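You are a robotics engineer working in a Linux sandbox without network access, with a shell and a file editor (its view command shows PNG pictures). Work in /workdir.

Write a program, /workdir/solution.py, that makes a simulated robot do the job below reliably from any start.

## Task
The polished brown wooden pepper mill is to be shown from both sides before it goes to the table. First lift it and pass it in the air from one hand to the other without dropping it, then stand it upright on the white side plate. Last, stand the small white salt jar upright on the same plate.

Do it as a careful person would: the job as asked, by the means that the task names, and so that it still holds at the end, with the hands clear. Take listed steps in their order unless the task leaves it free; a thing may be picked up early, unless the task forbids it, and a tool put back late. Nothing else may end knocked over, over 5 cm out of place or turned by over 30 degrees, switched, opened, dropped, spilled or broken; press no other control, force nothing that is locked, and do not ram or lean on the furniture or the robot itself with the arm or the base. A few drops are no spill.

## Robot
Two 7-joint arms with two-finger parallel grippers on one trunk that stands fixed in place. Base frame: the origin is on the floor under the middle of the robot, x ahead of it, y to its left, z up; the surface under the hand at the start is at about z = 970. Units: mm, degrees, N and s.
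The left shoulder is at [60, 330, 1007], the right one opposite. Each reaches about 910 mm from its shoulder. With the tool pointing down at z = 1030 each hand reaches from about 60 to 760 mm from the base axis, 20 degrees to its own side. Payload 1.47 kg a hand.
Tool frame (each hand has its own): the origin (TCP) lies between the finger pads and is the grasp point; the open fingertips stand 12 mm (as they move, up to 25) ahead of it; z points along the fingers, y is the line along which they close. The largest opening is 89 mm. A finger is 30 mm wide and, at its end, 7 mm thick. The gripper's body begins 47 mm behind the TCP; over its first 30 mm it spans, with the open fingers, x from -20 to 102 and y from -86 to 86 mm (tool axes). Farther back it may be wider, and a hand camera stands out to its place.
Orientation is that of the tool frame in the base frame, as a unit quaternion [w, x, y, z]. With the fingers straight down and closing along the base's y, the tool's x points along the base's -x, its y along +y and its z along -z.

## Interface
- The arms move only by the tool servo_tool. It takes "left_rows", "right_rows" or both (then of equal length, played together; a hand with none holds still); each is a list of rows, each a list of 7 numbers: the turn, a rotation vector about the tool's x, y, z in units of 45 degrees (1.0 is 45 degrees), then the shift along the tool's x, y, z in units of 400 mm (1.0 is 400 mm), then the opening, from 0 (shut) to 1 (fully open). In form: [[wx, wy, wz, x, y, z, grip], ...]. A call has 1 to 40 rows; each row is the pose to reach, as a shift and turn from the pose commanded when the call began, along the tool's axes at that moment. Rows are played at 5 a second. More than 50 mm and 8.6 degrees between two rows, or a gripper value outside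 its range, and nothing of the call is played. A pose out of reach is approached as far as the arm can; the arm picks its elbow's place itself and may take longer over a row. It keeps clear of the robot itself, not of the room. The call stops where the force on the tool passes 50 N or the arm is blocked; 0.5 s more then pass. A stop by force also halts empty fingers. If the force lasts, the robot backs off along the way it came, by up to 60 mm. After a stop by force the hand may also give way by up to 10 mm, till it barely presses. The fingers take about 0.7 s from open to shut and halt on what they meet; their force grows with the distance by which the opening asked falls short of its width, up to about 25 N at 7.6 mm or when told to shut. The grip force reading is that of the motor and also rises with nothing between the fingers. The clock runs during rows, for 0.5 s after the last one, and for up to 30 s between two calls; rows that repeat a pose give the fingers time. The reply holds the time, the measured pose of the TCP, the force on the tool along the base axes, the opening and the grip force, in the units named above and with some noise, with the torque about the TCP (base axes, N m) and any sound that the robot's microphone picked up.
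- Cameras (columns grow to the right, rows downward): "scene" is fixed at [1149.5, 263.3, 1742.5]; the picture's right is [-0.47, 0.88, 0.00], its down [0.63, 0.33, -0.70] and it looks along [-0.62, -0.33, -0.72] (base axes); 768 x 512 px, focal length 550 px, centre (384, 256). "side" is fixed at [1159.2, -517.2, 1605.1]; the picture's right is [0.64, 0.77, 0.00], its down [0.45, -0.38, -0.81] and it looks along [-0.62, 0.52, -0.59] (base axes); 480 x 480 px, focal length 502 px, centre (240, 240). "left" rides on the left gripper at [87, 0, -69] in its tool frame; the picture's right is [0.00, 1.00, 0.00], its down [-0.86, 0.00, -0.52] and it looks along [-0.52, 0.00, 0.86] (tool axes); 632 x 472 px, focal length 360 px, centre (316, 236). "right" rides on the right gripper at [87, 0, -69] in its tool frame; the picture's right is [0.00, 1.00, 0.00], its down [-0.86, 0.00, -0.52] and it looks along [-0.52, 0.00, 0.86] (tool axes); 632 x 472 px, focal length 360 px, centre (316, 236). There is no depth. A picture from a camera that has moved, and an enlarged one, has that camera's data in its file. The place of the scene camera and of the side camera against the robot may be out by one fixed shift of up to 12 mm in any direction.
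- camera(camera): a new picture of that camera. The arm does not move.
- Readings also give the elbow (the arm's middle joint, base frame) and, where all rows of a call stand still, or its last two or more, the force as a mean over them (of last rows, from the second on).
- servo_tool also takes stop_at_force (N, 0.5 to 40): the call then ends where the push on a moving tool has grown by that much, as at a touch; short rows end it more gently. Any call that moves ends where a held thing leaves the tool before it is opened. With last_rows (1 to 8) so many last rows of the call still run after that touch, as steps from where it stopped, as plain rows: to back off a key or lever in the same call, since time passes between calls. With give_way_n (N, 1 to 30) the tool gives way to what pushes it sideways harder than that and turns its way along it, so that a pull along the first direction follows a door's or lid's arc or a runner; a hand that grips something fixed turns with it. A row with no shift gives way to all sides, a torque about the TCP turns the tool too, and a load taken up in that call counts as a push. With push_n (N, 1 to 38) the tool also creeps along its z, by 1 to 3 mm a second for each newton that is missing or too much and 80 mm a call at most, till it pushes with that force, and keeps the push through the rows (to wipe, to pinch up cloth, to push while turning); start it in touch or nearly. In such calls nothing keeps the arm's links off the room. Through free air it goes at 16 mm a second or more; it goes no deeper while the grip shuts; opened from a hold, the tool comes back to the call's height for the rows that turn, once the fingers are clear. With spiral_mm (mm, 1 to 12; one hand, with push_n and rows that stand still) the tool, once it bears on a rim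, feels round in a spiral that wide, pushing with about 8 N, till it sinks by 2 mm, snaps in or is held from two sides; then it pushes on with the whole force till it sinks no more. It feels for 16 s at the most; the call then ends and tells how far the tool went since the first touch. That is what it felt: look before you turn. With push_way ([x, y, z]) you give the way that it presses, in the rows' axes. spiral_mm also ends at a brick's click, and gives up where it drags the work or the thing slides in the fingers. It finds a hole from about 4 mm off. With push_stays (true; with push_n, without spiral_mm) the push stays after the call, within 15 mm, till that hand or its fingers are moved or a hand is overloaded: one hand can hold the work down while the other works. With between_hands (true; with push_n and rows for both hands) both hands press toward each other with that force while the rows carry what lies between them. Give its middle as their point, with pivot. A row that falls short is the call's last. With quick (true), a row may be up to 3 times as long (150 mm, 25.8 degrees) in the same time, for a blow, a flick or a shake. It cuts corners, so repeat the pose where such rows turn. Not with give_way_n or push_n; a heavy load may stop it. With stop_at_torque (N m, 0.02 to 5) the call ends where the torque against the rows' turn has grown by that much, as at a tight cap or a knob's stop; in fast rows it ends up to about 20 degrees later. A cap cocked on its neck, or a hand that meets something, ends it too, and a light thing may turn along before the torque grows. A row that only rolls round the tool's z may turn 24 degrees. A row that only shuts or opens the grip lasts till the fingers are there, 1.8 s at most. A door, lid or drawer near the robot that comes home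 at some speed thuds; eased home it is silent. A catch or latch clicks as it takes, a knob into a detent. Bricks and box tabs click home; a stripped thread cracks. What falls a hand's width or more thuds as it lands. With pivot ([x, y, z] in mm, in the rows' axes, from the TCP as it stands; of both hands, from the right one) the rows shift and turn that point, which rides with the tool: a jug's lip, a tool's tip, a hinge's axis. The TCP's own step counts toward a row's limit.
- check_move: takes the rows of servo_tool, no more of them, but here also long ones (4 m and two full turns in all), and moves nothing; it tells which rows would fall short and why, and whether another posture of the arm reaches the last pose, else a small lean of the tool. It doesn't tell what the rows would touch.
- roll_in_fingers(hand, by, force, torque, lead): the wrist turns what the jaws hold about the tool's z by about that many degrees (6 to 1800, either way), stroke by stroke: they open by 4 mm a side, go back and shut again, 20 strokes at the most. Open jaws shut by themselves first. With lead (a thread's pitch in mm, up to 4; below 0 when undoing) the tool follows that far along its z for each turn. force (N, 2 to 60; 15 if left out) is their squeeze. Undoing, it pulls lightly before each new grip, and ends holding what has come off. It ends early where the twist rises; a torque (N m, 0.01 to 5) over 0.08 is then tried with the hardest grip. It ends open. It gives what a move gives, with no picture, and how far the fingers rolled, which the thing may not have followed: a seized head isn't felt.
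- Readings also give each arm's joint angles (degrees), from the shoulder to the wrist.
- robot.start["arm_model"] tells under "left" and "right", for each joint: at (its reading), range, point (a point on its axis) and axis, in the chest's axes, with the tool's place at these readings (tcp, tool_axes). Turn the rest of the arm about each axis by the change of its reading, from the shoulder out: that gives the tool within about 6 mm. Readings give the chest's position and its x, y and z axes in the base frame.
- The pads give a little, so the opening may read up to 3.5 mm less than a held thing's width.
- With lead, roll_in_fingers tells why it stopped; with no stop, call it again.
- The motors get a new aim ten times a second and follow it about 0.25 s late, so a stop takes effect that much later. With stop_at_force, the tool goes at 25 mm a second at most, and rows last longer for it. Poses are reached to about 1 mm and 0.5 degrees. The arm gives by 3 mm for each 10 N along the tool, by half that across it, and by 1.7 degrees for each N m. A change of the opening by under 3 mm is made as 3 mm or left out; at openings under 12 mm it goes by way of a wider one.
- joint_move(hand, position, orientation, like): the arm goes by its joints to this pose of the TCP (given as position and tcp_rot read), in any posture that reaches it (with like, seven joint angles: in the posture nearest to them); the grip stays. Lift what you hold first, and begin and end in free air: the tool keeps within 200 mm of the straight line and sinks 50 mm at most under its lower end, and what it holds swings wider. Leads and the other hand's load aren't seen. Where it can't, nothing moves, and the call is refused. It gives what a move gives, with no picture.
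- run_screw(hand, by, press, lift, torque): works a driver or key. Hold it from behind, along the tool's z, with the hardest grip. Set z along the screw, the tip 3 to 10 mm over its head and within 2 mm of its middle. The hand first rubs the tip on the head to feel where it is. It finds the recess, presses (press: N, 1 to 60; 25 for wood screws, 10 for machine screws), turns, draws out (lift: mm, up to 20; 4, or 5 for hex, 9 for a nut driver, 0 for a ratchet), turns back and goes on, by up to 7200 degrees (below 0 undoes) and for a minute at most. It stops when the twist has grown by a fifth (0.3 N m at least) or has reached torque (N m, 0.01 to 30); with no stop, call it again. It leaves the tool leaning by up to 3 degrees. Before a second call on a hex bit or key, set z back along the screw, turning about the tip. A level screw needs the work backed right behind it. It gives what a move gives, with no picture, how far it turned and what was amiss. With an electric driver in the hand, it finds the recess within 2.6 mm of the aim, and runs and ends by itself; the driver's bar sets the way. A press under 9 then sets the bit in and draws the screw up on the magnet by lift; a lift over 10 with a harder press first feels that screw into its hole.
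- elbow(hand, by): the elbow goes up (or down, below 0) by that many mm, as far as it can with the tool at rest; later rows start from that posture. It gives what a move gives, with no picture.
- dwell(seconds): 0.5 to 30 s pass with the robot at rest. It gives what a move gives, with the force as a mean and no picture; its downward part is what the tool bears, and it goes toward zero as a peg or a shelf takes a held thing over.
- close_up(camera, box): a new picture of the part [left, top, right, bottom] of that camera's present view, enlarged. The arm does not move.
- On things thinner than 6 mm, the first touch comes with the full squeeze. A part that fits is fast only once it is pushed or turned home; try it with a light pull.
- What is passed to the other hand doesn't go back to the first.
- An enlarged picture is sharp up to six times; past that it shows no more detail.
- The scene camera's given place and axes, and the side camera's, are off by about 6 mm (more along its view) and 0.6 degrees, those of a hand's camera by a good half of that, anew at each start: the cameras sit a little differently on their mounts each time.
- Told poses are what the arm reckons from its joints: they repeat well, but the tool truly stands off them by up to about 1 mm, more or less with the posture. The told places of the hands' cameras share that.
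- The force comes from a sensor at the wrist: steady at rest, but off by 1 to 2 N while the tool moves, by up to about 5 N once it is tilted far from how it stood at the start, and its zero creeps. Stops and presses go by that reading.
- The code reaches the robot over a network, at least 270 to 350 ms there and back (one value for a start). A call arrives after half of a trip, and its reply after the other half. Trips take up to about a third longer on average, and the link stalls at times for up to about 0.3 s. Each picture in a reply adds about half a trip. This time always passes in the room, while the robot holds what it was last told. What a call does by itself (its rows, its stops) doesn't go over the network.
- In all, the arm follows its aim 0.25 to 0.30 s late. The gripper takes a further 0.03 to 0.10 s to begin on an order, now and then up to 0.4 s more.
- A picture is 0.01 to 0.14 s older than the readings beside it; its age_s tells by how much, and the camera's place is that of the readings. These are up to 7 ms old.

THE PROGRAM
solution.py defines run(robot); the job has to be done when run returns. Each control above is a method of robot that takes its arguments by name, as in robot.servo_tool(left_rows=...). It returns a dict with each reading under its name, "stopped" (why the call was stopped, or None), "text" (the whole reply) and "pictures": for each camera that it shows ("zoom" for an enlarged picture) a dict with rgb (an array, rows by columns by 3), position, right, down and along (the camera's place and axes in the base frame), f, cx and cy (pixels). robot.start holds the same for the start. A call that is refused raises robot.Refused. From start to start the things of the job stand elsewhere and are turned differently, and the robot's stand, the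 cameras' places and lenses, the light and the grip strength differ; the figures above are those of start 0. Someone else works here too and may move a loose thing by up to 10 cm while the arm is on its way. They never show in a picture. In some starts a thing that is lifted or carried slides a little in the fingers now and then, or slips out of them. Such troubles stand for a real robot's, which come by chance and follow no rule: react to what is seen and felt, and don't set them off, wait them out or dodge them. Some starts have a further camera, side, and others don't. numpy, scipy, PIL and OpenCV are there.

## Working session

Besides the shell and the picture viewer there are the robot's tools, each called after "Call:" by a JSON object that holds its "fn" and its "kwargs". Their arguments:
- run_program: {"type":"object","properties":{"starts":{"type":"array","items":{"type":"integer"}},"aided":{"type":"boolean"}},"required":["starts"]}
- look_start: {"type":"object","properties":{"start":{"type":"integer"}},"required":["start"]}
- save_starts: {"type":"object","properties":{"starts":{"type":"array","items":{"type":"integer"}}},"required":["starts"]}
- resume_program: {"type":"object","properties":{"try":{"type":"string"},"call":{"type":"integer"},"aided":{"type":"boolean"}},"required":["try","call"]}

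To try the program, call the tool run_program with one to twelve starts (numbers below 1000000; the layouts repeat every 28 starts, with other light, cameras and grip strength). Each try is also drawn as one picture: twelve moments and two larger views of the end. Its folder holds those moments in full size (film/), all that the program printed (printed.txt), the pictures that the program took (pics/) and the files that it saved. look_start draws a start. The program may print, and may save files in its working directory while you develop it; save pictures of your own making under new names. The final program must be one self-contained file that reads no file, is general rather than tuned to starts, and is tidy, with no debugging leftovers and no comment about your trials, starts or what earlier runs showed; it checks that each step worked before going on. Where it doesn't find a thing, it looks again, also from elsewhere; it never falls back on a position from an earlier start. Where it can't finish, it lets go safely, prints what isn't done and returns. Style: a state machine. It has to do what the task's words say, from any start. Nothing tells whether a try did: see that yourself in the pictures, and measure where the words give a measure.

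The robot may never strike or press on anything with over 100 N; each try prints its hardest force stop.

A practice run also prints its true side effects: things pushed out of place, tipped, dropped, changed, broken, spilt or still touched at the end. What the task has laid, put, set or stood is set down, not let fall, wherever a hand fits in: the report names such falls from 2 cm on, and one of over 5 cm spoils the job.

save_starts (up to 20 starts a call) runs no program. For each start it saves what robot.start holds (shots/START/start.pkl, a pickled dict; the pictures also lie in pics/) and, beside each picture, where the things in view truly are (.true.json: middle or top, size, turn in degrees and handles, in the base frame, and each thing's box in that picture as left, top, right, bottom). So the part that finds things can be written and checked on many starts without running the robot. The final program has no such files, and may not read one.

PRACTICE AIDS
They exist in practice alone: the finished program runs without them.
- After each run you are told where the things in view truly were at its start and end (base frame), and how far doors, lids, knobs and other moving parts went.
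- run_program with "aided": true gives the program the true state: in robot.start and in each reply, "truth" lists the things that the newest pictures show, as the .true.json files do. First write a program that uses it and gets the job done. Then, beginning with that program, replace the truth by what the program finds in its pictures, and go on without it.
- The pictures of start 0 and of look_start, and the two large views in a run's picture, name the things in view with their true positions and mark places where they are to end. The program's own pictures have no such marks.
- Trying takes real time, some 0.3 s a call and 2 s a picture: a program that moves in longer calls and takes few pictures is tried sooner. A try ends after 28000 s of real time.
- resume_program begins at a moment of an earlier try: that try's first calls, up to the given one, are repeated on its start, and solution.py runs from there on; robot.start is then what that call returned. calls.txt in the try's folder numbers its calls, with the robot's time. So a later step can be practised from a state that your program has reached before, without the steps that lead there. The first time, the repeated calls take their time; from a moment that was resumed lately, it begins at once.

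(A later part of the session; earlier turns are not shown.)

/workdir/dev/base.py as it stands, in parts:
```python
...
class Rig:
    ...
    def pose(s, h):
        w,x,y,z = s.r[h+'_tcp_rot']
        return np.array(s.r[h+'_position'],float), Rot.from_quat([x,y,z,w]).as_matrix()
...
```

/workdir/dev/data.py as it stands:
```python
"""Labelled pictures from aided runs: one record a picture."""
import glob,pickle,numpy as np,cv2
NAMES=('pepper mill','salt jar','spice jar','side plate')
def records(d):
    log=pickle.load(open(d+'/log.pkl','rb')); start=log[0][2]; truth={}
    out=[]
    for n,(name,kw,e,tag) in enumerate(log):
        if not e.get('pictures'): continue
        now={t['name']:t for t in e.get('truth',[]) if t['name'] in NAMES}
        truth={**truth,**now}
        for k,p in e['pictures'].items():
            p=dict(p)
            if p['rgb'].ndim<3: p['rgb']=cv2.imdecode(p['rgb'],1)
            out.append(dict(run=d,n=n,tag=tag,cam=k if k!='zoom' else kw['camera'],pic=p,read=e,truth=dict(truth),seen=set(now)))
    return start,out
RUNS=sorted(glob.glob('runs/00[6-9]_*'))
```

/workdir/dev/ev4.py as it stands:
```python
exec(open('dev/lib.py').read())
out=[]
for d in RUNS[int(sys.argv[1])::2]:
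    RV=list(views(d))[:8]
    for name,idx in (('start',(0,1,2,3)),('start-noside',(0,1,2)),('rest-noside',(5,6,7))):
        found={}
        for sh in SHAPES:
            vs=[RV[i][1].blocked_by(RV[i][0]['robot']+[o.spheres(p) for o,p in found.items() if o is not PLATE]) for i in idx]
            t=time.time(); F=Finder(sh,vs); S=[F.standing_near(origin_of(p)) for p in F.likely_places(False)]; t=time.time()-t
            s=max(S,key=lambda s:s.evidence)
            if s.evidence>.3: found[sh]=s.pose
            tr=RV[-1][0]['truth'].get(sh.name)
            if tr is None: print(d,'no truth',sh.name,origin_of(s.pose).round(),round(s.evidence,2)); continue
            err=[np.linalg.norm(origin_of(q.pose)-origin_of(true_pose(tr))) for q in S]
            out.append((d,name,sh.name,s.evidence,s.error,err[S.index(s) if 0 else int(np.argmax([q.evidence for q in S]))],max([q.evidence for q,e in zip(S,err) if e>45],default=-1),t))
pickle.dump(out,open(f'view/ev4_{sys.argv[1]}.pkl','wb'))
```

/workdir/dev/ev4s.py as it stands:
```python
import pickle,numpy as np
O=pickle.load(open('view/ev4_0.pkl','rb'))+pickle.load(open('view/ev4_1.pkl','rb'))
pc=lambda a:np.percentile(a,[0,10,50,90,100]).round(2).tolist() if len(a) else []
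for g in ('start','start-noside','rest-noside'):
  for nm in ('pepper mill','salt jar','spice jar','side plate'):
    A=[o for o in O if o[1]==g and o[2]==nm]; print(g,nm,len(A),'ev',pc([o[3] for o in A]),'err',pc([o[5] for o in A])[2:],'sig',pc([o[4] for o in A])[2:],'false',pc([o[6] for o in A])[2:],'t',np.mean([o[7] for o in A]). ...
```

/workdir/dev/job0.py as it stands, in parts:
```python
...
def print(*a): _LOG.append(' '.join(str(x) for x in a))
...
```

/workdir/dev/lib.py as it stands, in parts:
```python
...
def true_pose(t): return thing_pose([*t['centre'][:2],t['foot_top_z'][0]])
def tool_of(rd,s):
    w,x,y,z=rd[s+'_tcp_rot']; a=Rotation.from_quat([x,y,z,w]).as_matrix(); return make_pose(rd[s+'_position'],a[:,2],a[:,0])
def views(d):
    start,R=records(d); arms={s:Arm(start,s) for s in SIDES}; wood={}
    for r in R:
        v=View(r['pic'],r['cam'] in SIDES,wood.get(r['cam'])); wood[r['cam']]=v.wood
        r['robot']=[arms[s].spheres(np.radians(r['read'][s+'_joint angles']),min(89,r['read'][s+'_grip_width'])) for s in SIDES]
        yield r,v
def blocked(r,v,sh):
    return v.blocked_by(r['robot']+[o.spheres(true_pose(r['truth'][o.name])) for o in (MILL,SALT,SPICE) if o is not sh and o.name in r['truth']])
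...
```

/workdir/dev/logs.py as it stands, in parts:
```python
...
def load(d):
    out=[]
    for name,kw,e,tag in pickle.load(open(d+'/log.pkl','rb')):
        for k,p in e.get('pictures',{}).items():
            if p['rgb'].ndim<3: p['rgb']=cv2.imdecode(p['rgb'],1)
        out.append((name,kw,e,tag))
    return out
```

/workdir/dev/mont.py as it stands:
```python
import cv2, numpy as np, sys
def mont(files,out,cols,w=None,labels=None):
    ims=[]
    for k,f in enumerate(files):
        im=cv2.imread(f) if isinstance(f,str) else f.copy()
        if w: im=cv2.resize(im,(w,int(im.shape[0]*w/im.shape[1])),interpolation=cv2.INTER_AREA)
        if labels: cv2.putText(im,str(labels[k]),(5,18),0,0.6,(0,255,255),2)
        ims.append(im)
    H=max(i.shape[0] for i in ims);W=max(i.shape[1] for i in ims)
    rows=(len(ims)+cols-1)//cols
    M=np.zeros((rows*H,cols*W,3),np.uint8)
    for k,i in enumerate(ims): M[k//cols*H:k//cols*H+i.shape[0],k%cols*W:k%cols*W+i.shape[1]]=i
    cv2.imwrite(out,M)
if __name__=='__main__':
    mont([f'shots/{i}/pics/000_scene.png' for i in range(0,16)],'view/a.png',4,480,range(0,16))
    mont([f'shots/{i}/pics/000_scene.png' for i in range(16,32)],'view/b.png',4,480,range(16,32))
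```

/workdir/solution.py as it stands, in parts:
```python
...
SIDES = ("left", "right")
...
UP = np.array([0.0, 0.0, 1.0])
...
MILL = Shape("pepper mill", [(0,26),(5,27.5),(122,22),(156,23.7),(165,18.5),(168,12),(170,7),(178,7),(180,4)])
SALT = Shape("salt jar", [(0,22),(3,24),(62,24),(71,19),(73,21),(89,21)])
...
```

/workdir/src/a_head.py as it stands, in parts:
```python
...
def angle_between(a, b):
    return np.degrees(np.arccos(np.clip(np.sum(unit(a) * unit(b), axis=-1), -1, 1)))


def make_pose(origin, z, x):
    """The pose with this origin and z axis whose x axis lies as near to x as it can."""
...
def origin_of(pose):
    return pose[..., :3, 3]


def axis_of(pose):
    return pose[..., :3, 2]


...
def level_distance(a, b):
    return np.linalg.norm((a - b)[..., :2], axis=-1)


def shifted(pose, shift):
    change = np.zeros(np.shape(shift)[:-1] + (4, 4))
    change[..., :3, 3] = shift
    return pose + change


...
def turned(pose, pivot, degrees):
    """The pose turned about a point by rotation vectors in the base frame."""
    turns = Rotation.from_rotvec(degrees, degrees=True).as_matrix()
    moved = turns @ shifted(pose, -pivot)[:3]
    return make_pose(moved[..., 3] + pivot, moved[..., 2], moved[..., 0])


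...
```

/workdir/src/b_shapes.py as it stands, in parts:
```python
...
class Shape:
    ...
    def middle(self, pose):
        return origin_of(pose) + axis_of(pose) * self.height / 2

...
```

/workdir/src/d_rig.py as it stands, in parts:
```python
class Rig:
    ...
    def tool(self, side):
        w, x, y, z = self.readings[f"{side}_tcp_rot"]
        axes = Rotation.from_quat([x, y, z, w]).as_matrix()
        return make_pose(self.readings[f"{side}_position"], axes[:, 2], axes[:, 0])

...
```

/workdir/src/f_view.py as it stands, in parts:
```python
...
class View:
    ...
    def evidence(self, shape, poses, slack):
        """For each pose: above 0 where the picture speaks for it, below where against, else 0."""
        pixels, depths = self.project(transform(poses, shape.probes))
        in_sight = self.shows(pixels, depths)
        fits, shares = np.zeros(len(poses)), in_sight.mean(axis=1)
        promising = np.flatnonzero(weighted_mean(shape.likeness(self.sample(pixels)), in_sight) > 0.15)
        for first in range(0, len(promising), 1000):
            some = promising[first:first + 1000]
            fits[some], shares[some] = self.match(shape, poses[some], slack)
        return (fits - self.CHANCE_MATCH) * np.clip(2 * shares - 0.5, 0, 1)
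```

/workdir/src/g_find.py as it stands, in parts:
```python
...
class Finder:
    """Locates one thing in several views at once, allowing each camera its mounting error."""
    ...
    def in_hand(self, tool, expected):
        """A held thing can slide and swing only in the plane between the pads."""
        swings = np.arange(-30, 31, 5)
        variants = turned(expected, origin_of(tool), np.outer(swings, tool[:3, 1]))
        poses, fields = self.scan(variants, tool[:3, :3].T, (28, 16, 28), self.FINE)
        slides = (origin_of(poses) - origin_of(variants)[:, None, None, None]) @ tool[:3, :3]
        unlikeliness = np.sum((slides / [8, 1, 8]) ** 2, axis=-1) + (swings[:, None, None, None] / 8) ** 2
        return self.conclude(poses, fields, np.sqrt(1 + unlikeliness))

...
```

```bash
cd /workdir
cat > dev/ev5.py <<'E'
exec(open('dev/lib.py').read())
rng=np.random.default_rng(int(sys.argv[1])); out=[]
for d in RUNS[int(sys.argv[1])::4]:
    RV=list(views(d))
    def holder(r,exclude=None): return [s for s in SIDES if r['read'][s+'_grip_width']<60][0]
    groups={}
    idx=lambda tag:[i for i,(r,v) in enumerate(RV) if r['tag']==tag]
    groups['take own-excluded']=(MILL,[idx('take')[0]])
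    i=idx('place pepper mill'); groups['mill all']=(MILL,i[:3]); groups['mill others']=(MILL,i[1:3])
    i=idx('place salt jar'); groups['salt all']=(SALT,i[:3]); groups['salt others']=(SALT,i[1:3])
    groups['present']=(MILL,idx('present')); groups['take+scene']=(MILL,[idx('present')[1],idx('take')[0]])
    for g,(sh,ii) in groups.items():
        r=RV[ii[-1]][0]; side=holder(r); tool=tool_of(r['read'],side); true=true_pose(r['truth'][sh.name])
        vs=[blocked(*RV[i],sh) for i in ii]
        for case in ('nominal','slid'):
            e=true if case=='nominal' else shifted(turned(true,origin_of(tool),tool[:3,1]*rng.choice([-1,1])*rng.uniform(6,18)),UP*rng.uniform(0,18))
            t=time.time(); s=Finder(sh,vs).in_hand(tool,e); t=time.time()-t
            out.append((d,g,case,s.evidence,angle_between(axis_of(s.pose),UP),level_distance(origin_of(s.pose),origin_of(true)),abs(s.pose[2,3]-true[2,3]),level_distance(sh.middle(s.pose),sh.middle(true)),t))
pickle.dump(out,open(f'view/ev5_{sys.argv[1]}.pkl','wb'))
E
cat > dev/ev5s.py <<'E'
import pickle,numpy as np
O=pickle.load(open('view/ev5_0.pkl','rb'))+pickle.load(open('view/ev5_1.pkl','rb'))
pc=lambda a:np.percentile(a,[50,90,100]).round(1).tolist() if len(a) else []
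for g in dict.fromkeys(o[1] for o in O):
  for c in ('nominal','slid'):
    A=[o for o in O if o[1]==g and o[2]==c]; print(f'{g:18}{c:8}',len(A),'ev',np.percentile([o[3] for o in A],[0,50]).round(2),'tilt',pc([o[4] for o in A]),'foot',pc([o[5] for o in A]),'z',pc([o[6] for o in A]),'mid',pc([o[7] for o in A]),'t',np.mean([o[8] for o in A]).round(2))
E
export OMP_NUM_THREADS=1 OPENBLAS_NUM_THREADS=1; time (python dev/ev5.py 0 & python dev/ev5.py 1; wait); python dev/ev5s.py
```

```text
take own-excluded nominal  19 ev [0.32 0.43] tilt [0.7, 2.2, 4.7] foot [4.3, 7.6, 7.8] z [6.6, 8.8, 9.6] mid [4.9, 8.0, 8.7] t 0.54
take own-excluded slid     19 ev [0.36 0.42] tilt [1.1, 2.9, 5.9] foot [3.7, 8.2, 9.1] z [4.5, 7.5, 8.7] mid [3.5, 7.0, 9.9] t 0.54
mill all          nominal  19 ev [0.42 0.98] tilt [0.0, 0.2, 2.6] foot [2.5, 4.2, 4.8] z [2.0, 6.5, 7.6] mid [2.1, 3.8, 4.8] t 1.48
mill all          slid     19 ev [0.38 0.89] tilt [1.5, 2.5, 2.7] foot [2.5, 6.7, 8.1] z [2.7, 7.1, 7.9] mid [1.3, 3.8, 4.9] t 1.49
mill others       nominal  19 ev [0.31 0.77] tilt [0.0, 0.2, 2.1] foot [2.0, 4.8, 5.3] z [1.1, 3.4, 4.9] mid [2.0, 4.9, 5.3] t 0.96
mill others       slid     19 ev [0.29 0.75] tilt [1.2, 2.1, 2.7] foot [2.2, 5.0, 5.3] z [2.5, 4.9, 7.4] mid [2.3, 5.3, 6.2] t 0.93
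salt all          nominal  19 ev [0.31 0.5 ] tilt [1.5, 8.9, 17.6] foot [2.3, 13.5, 26.2] z [2.8, 6.6, 8.6] mid [1.5, 6.6, 12.7] t 1.29
salt all          slid     19 ev [0.38 0.52] tilt [2.3, 10.9, 15.2] foot [2.7, 16.4, 24.1] z [4.5, 6.7, 7.1] mid [1.6, 8.0, 12.5] t 1.28
salt others       nominal  19 ev [0.16 0.32] tilt [0.2, 2.2, 3.1] foot [2.3, 5.1, 6.2] z [1.4, 4.6, 6.2] mid [2.3, 4.4, 5.6] t 0.79
salt others       slid     19 ev [0.15 0.33] tilt [1.1, 2.3, 4.0] foot [2.3, 5.1, 7.6] z [2.6, 4.5, 7.1] mid [2.7, 4.7, 7.1] t 0.79
present           nominal  19 ev [0.35 0.66] tilt [3.4, 6.0, 8.2] foot [8.4, 18.2, 22.2] z [4.1, 7.8, 10.2] mid [3.8, 8.8, 9.4] t 0.89
present           slid     19 ev [0.28 0.64] tilt [2.6, 6.8, 8.3] foot [7.4, 18.3, 22.6] z [3.5, 11.7, 12.5] mid [3.3, 8.8, 11.5] t 0.85
take+scene        nominal  19 ev [0.41 0.88] tilt [0.7, 2.6, 4.3] foot [3.4, 7.5, 9.1] z [5.7, 10.0, 10.6] mid [4.5, 7.7, 9.4] t 0.93
take+scene        slid     19 ev [0.46 0.88] tilt [1.8, 3.3, 4.7] foot [3.5, 7.0, 7.8] z [4.7, 6.3, 9.2] mid [4.8, 8.0, 9.2] t 0.94
real	2m25.541s
user	4m29.539s
sys	0m1.233s
```

```bash
cd /workdir && sed -i 's/np.clip(2 \* shares - 0.5, 0, 1)/np.interp(shares, [0.25, 0.55], [0, 1])/' src/f_view.py && python - <<'E'
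s=open('dev/ev5.py').read()
s=s.replace("groups['mill all']=(MILL,i[:3]); ","").replace("groups['salt all']=(SALT,i[:3]); ","").replace("groups['present']=(MILL,idx('present')); ","")
s=s.replace("sh.middle(true)),t))","sh.middle(true)),t,(sh.middle(s.pose)-sh.middle(true))@make_pose(0*UP,UP,axis_of(tool))[:3,:3]))")
open('dev/ev5.py','w').write(s)
s=open('dev/ev5s.py').read()
s=s.replace(".round(2))\n",".round(2),np.mean([o[9] for o in A],0).round(1))\n")
open('dev/ev5s.py','w').write(s)
E
export OMP_NUM_THREADS=1 OPENBLAS_NUM_THREADS=1; time (python dev/ev5.py 0 & python dev/ev5.py 1; wait); python dev/ev5s.py;  (python dev/ev4.py 0 >/dev/null & python dev/ev4.py 1 >/dev/null; wait); python dev/ev4s.py
```

```text
take own-excluded nominal  19 ev [0.35 0.48] tilt [2.8, 4.9, 5.3] foot [2.4, 5.3, 6.7] z [3.0, 5.1, 6.3] mid [4.6, 8.3, 9.0] t 0.54 [-5.   0.1  0.5]
take own-excluded slid     19 ev [0.35 0.48] tilt [3.4, 6.1, 6.5] foot [3.2, 4.4, 6.7] z [2.5, 6.7, 8.9] mid [5.6, 8.2, 8.5] t 0.54 [-5.1  0.1  2.3]
mill others       nominal  19 ev [0.54 0.94] tilt [0.0, 0.1, 3.8] foot [1.8, 4.7, 6.5] z [1.3, 3.3, 4.6] mid [1.9, 5.1, 6.5] t 0.98 [-0.3 -0.  -0.2]
mill others       slid     19 ev [0.52 0.89] tilt [0.9, 1.8, 5.3] foot [2.9, 5.9, 6.6] z [2.0, 6.1, 10.7] mid [1.8, 5.5, 8.3] t 0.97 [-0.4 -0.1  2.1]
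salt others       nominal  19 ev [0.2  0.39] tilt [0.4, 2.1, 3.3] foot [2.1, 5.0, 6.7] z [2.1, 5.2, 7.0] mid [2.2, 5.1, 5.6] t 0.83 [ 0.2 -0.1 -1.7]
salt others       slid     19 ev [0.18 0.4 ] tilt [1.4, 2.7, 3.0] foot [2.4, 3.8, 7.1] z [1.2, 5.2, 7.0] mid [2.6, 4.5, 7.6] t 0.81 [ 0.  -0.2  0.3]
take+scene        nominal  19 ev [0.5  0.91] tilt [0.8, 4.4, 5.3] foot [2.3, 6.7, 7.9] z [3.3, 7.9, 10.4] mid [2.5, 7.5, 9.3] t 0.98 [-3.4  0.1 -0.7]
take+scene        slid     19 ev [0.5  0.92] tilt [1.8, 5.0, 7.3] foot [2.2, 4.9, 5.9] z [2.3, 5.6, 6.6] mid [3.6, 8.4, 9.7] t 0.95 [-3.8  0.1  0.7]
start pepper mill 37 ev [1.04, 1.32, 1.89, 2.14, 2.24] err [2.58, 6.65, 11.11] sig [2.98, 3.83, 4.46] false [-1.0, -1.0, -1.0] t 0.42
start salt jar 37 ev [0.65, 0.76, 1.1, 1.42, 1.51] err [4.4, 6.89, 8.77] sig [2.97, 3.82, 4.64] false [0.06, 0.22, 0.34] t 0.47
start spice jar 30 ev [0.39, 0.67, 0.97, 1.2, 1.31] err [4.59, 8.22, 13.82] sig [3.17, 4.63, 11.04] false [0.0, 0.0, 0.24] t 0.17
start side plate 37 ev [1.74, 1.97, 2.37, 2.59, 2.66] err [3.66, 6.59, 8.93] sig [3.15, 4.14, 4.38] false [-1.0, -1.0, -1.0] t 0.55
start-noside pepper mill 37 ev [0.58, 0.85, 1.31, 1.6, 1.72] err [2.48, 8.05, 20.63] sig [3.05, 3.95, 4.62] false [-1.0, 0.15, 0.45] t 0.31
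start-noside salt jar 37 ev [0.44, 0.58, 0.92, 1.15, 1.21] err [4.19, 6.94, 9.1] sig [3.05, 4.0, 4.85] false [0.06, 0.19, 0.25] t 0.32
start-noside spice jar 30 ev [0.22, 0.38, 0.62, 0.84, 1.02] err [4.45, 9.79, 22.84] sig [3.27, 5.07, 13.4] false [0.0, 0.17, 0.29] t 0.13
start-noside side plate 37 ev [1.08, 1.31, 1.72, 1.94, 2.0] err [3.59, 6.98, 11.59] sig [3.27, 4.32, 4.67] false [-1.0, 0.05, 0.12] t 0.4
rest-noside pepper mill 37 ev [1.07, 1.32, 1.56, 1.61, 1.65] err [3.36, 6.71, 10.03] sig [3.35, 3.47, 3.49] false [-1.0, 0.2, 0.52] t 0.34
rest-noside salt jar 37 ev [0.49, 0.66, 0.94, 1.14, 1.21] err [4.0, 6.54, 8.95] sig [3.4, 4.61, 4.71] false [0.07, 0.13, 0.19] t 0.41
rest-noside spice jar 30 ev [0.37, 0.69, 0.88, 1.02, 1.06] err [2.89, 6.38, 8.9] sig [3.45, 3.54, 3.62] false [0.0, 0.0, 0.0] t 0.13
rest-noside side plate 37 ev [1.73, 1.82, 1.95, 1.99, 2.0] err [3.33, 6.93, 9.21] sig [3.59, 3.76, 3.87] false [-1.0, -1.0, 0.02] t 0.48
real	1m14.226s
user	2m16.178s
sys	0m1.141s
```

```bash
cd /workdir && sed -i 's/return self.conclude(poses, fields, np.sqrt(1 + unlikeliness))/return self.conclude(poses, fields, 3 * np.sqrt(0.2 + unlikeliness))/' src/g_find.py && export OMP_NUM_THREADS=1 OPENBLAS_NUM_THREADS=1; time (python dev/ev5.py 0 & python dev/ev5.py 1; wait); python dev/ev5s.py
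```

```text
take own-excluded nominal  19 ev [0.32 0.46] tilt [1.0, 3.1, 3.7] foot [2.2, 4.9, 7.1] z [1.7, 3.4, 4.1] mid [1.5, 3.7, 4.7] t 0.57 [-1.6 -0.   0.5]
take own-excluded slid     19 ev [0.33 0.45] tilt [2.6, 6.1, 6.5] foot [4.3, 7.4, 11.4] z [5.8, 10.0, 13.2] mid [2.0, 3.8, 5.0] t 0.56 [-1.8  0.   5.7]
mill others       nominal  19 ev [0.54 0.93] tilt [0.0, 0.1, 3.6] foot [1.0, 2.5, 2.7] z [0.6, 1.6, 1.9] mid [1.0, 2.7, 3.5] t 0.99 [0. 0. 0.]
mill others       slid     19 ev [0.41 0.87] tilt [0.9, 1.5, 2.4] foot [2.7, 4.7, 6.1] z [4.3, 7.9, 12.0] mid [1.4, 4.4, 5.1] t 0.96 [-0.1 -0.   4.8]
salt others       nominal  19 ev [0.2  0.38] tilt [0.2, 1.5, 2.9] foot [1.2, 2.9, 4.7] z [0.8, 2.8, 3.1] mid [1.2, 2.6, 3.3] t 0.83 [ 0.2  0.  -0.7]
salt others       slid     19 ev [0.18 0.39] tilt [1.4, 3.2, 3.4] foot [2.4, 4.2, 4.6] z [4.8, 6.6, 7.2] mid [2.4, 4.1, 4.5] t 0.82 [0. 0. 4.]
take+scene        nominal  19 ev [0.5 0.9] tilt [0.4, 2.7, 3.7] foot [1.6, 5.0, 7.1] z [1.7, 4.1, 5.1] mid [1.3, 4.0, 5.2] t 0.99 [-1.4 -0.  -0.2]
take+scene        slid     19 ev [0.38 0.92] tilt [1.6, 3.4, 4.5] foot [3.2, 5.8, 8.0] z [4.6, 9.6, 12.7] mid [1.3, 3.8, 6.4] t 1.0 [-1.2  0.   4.7]
real	1m16.121s
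user	2m18.159s
sys	0m1.152s
```

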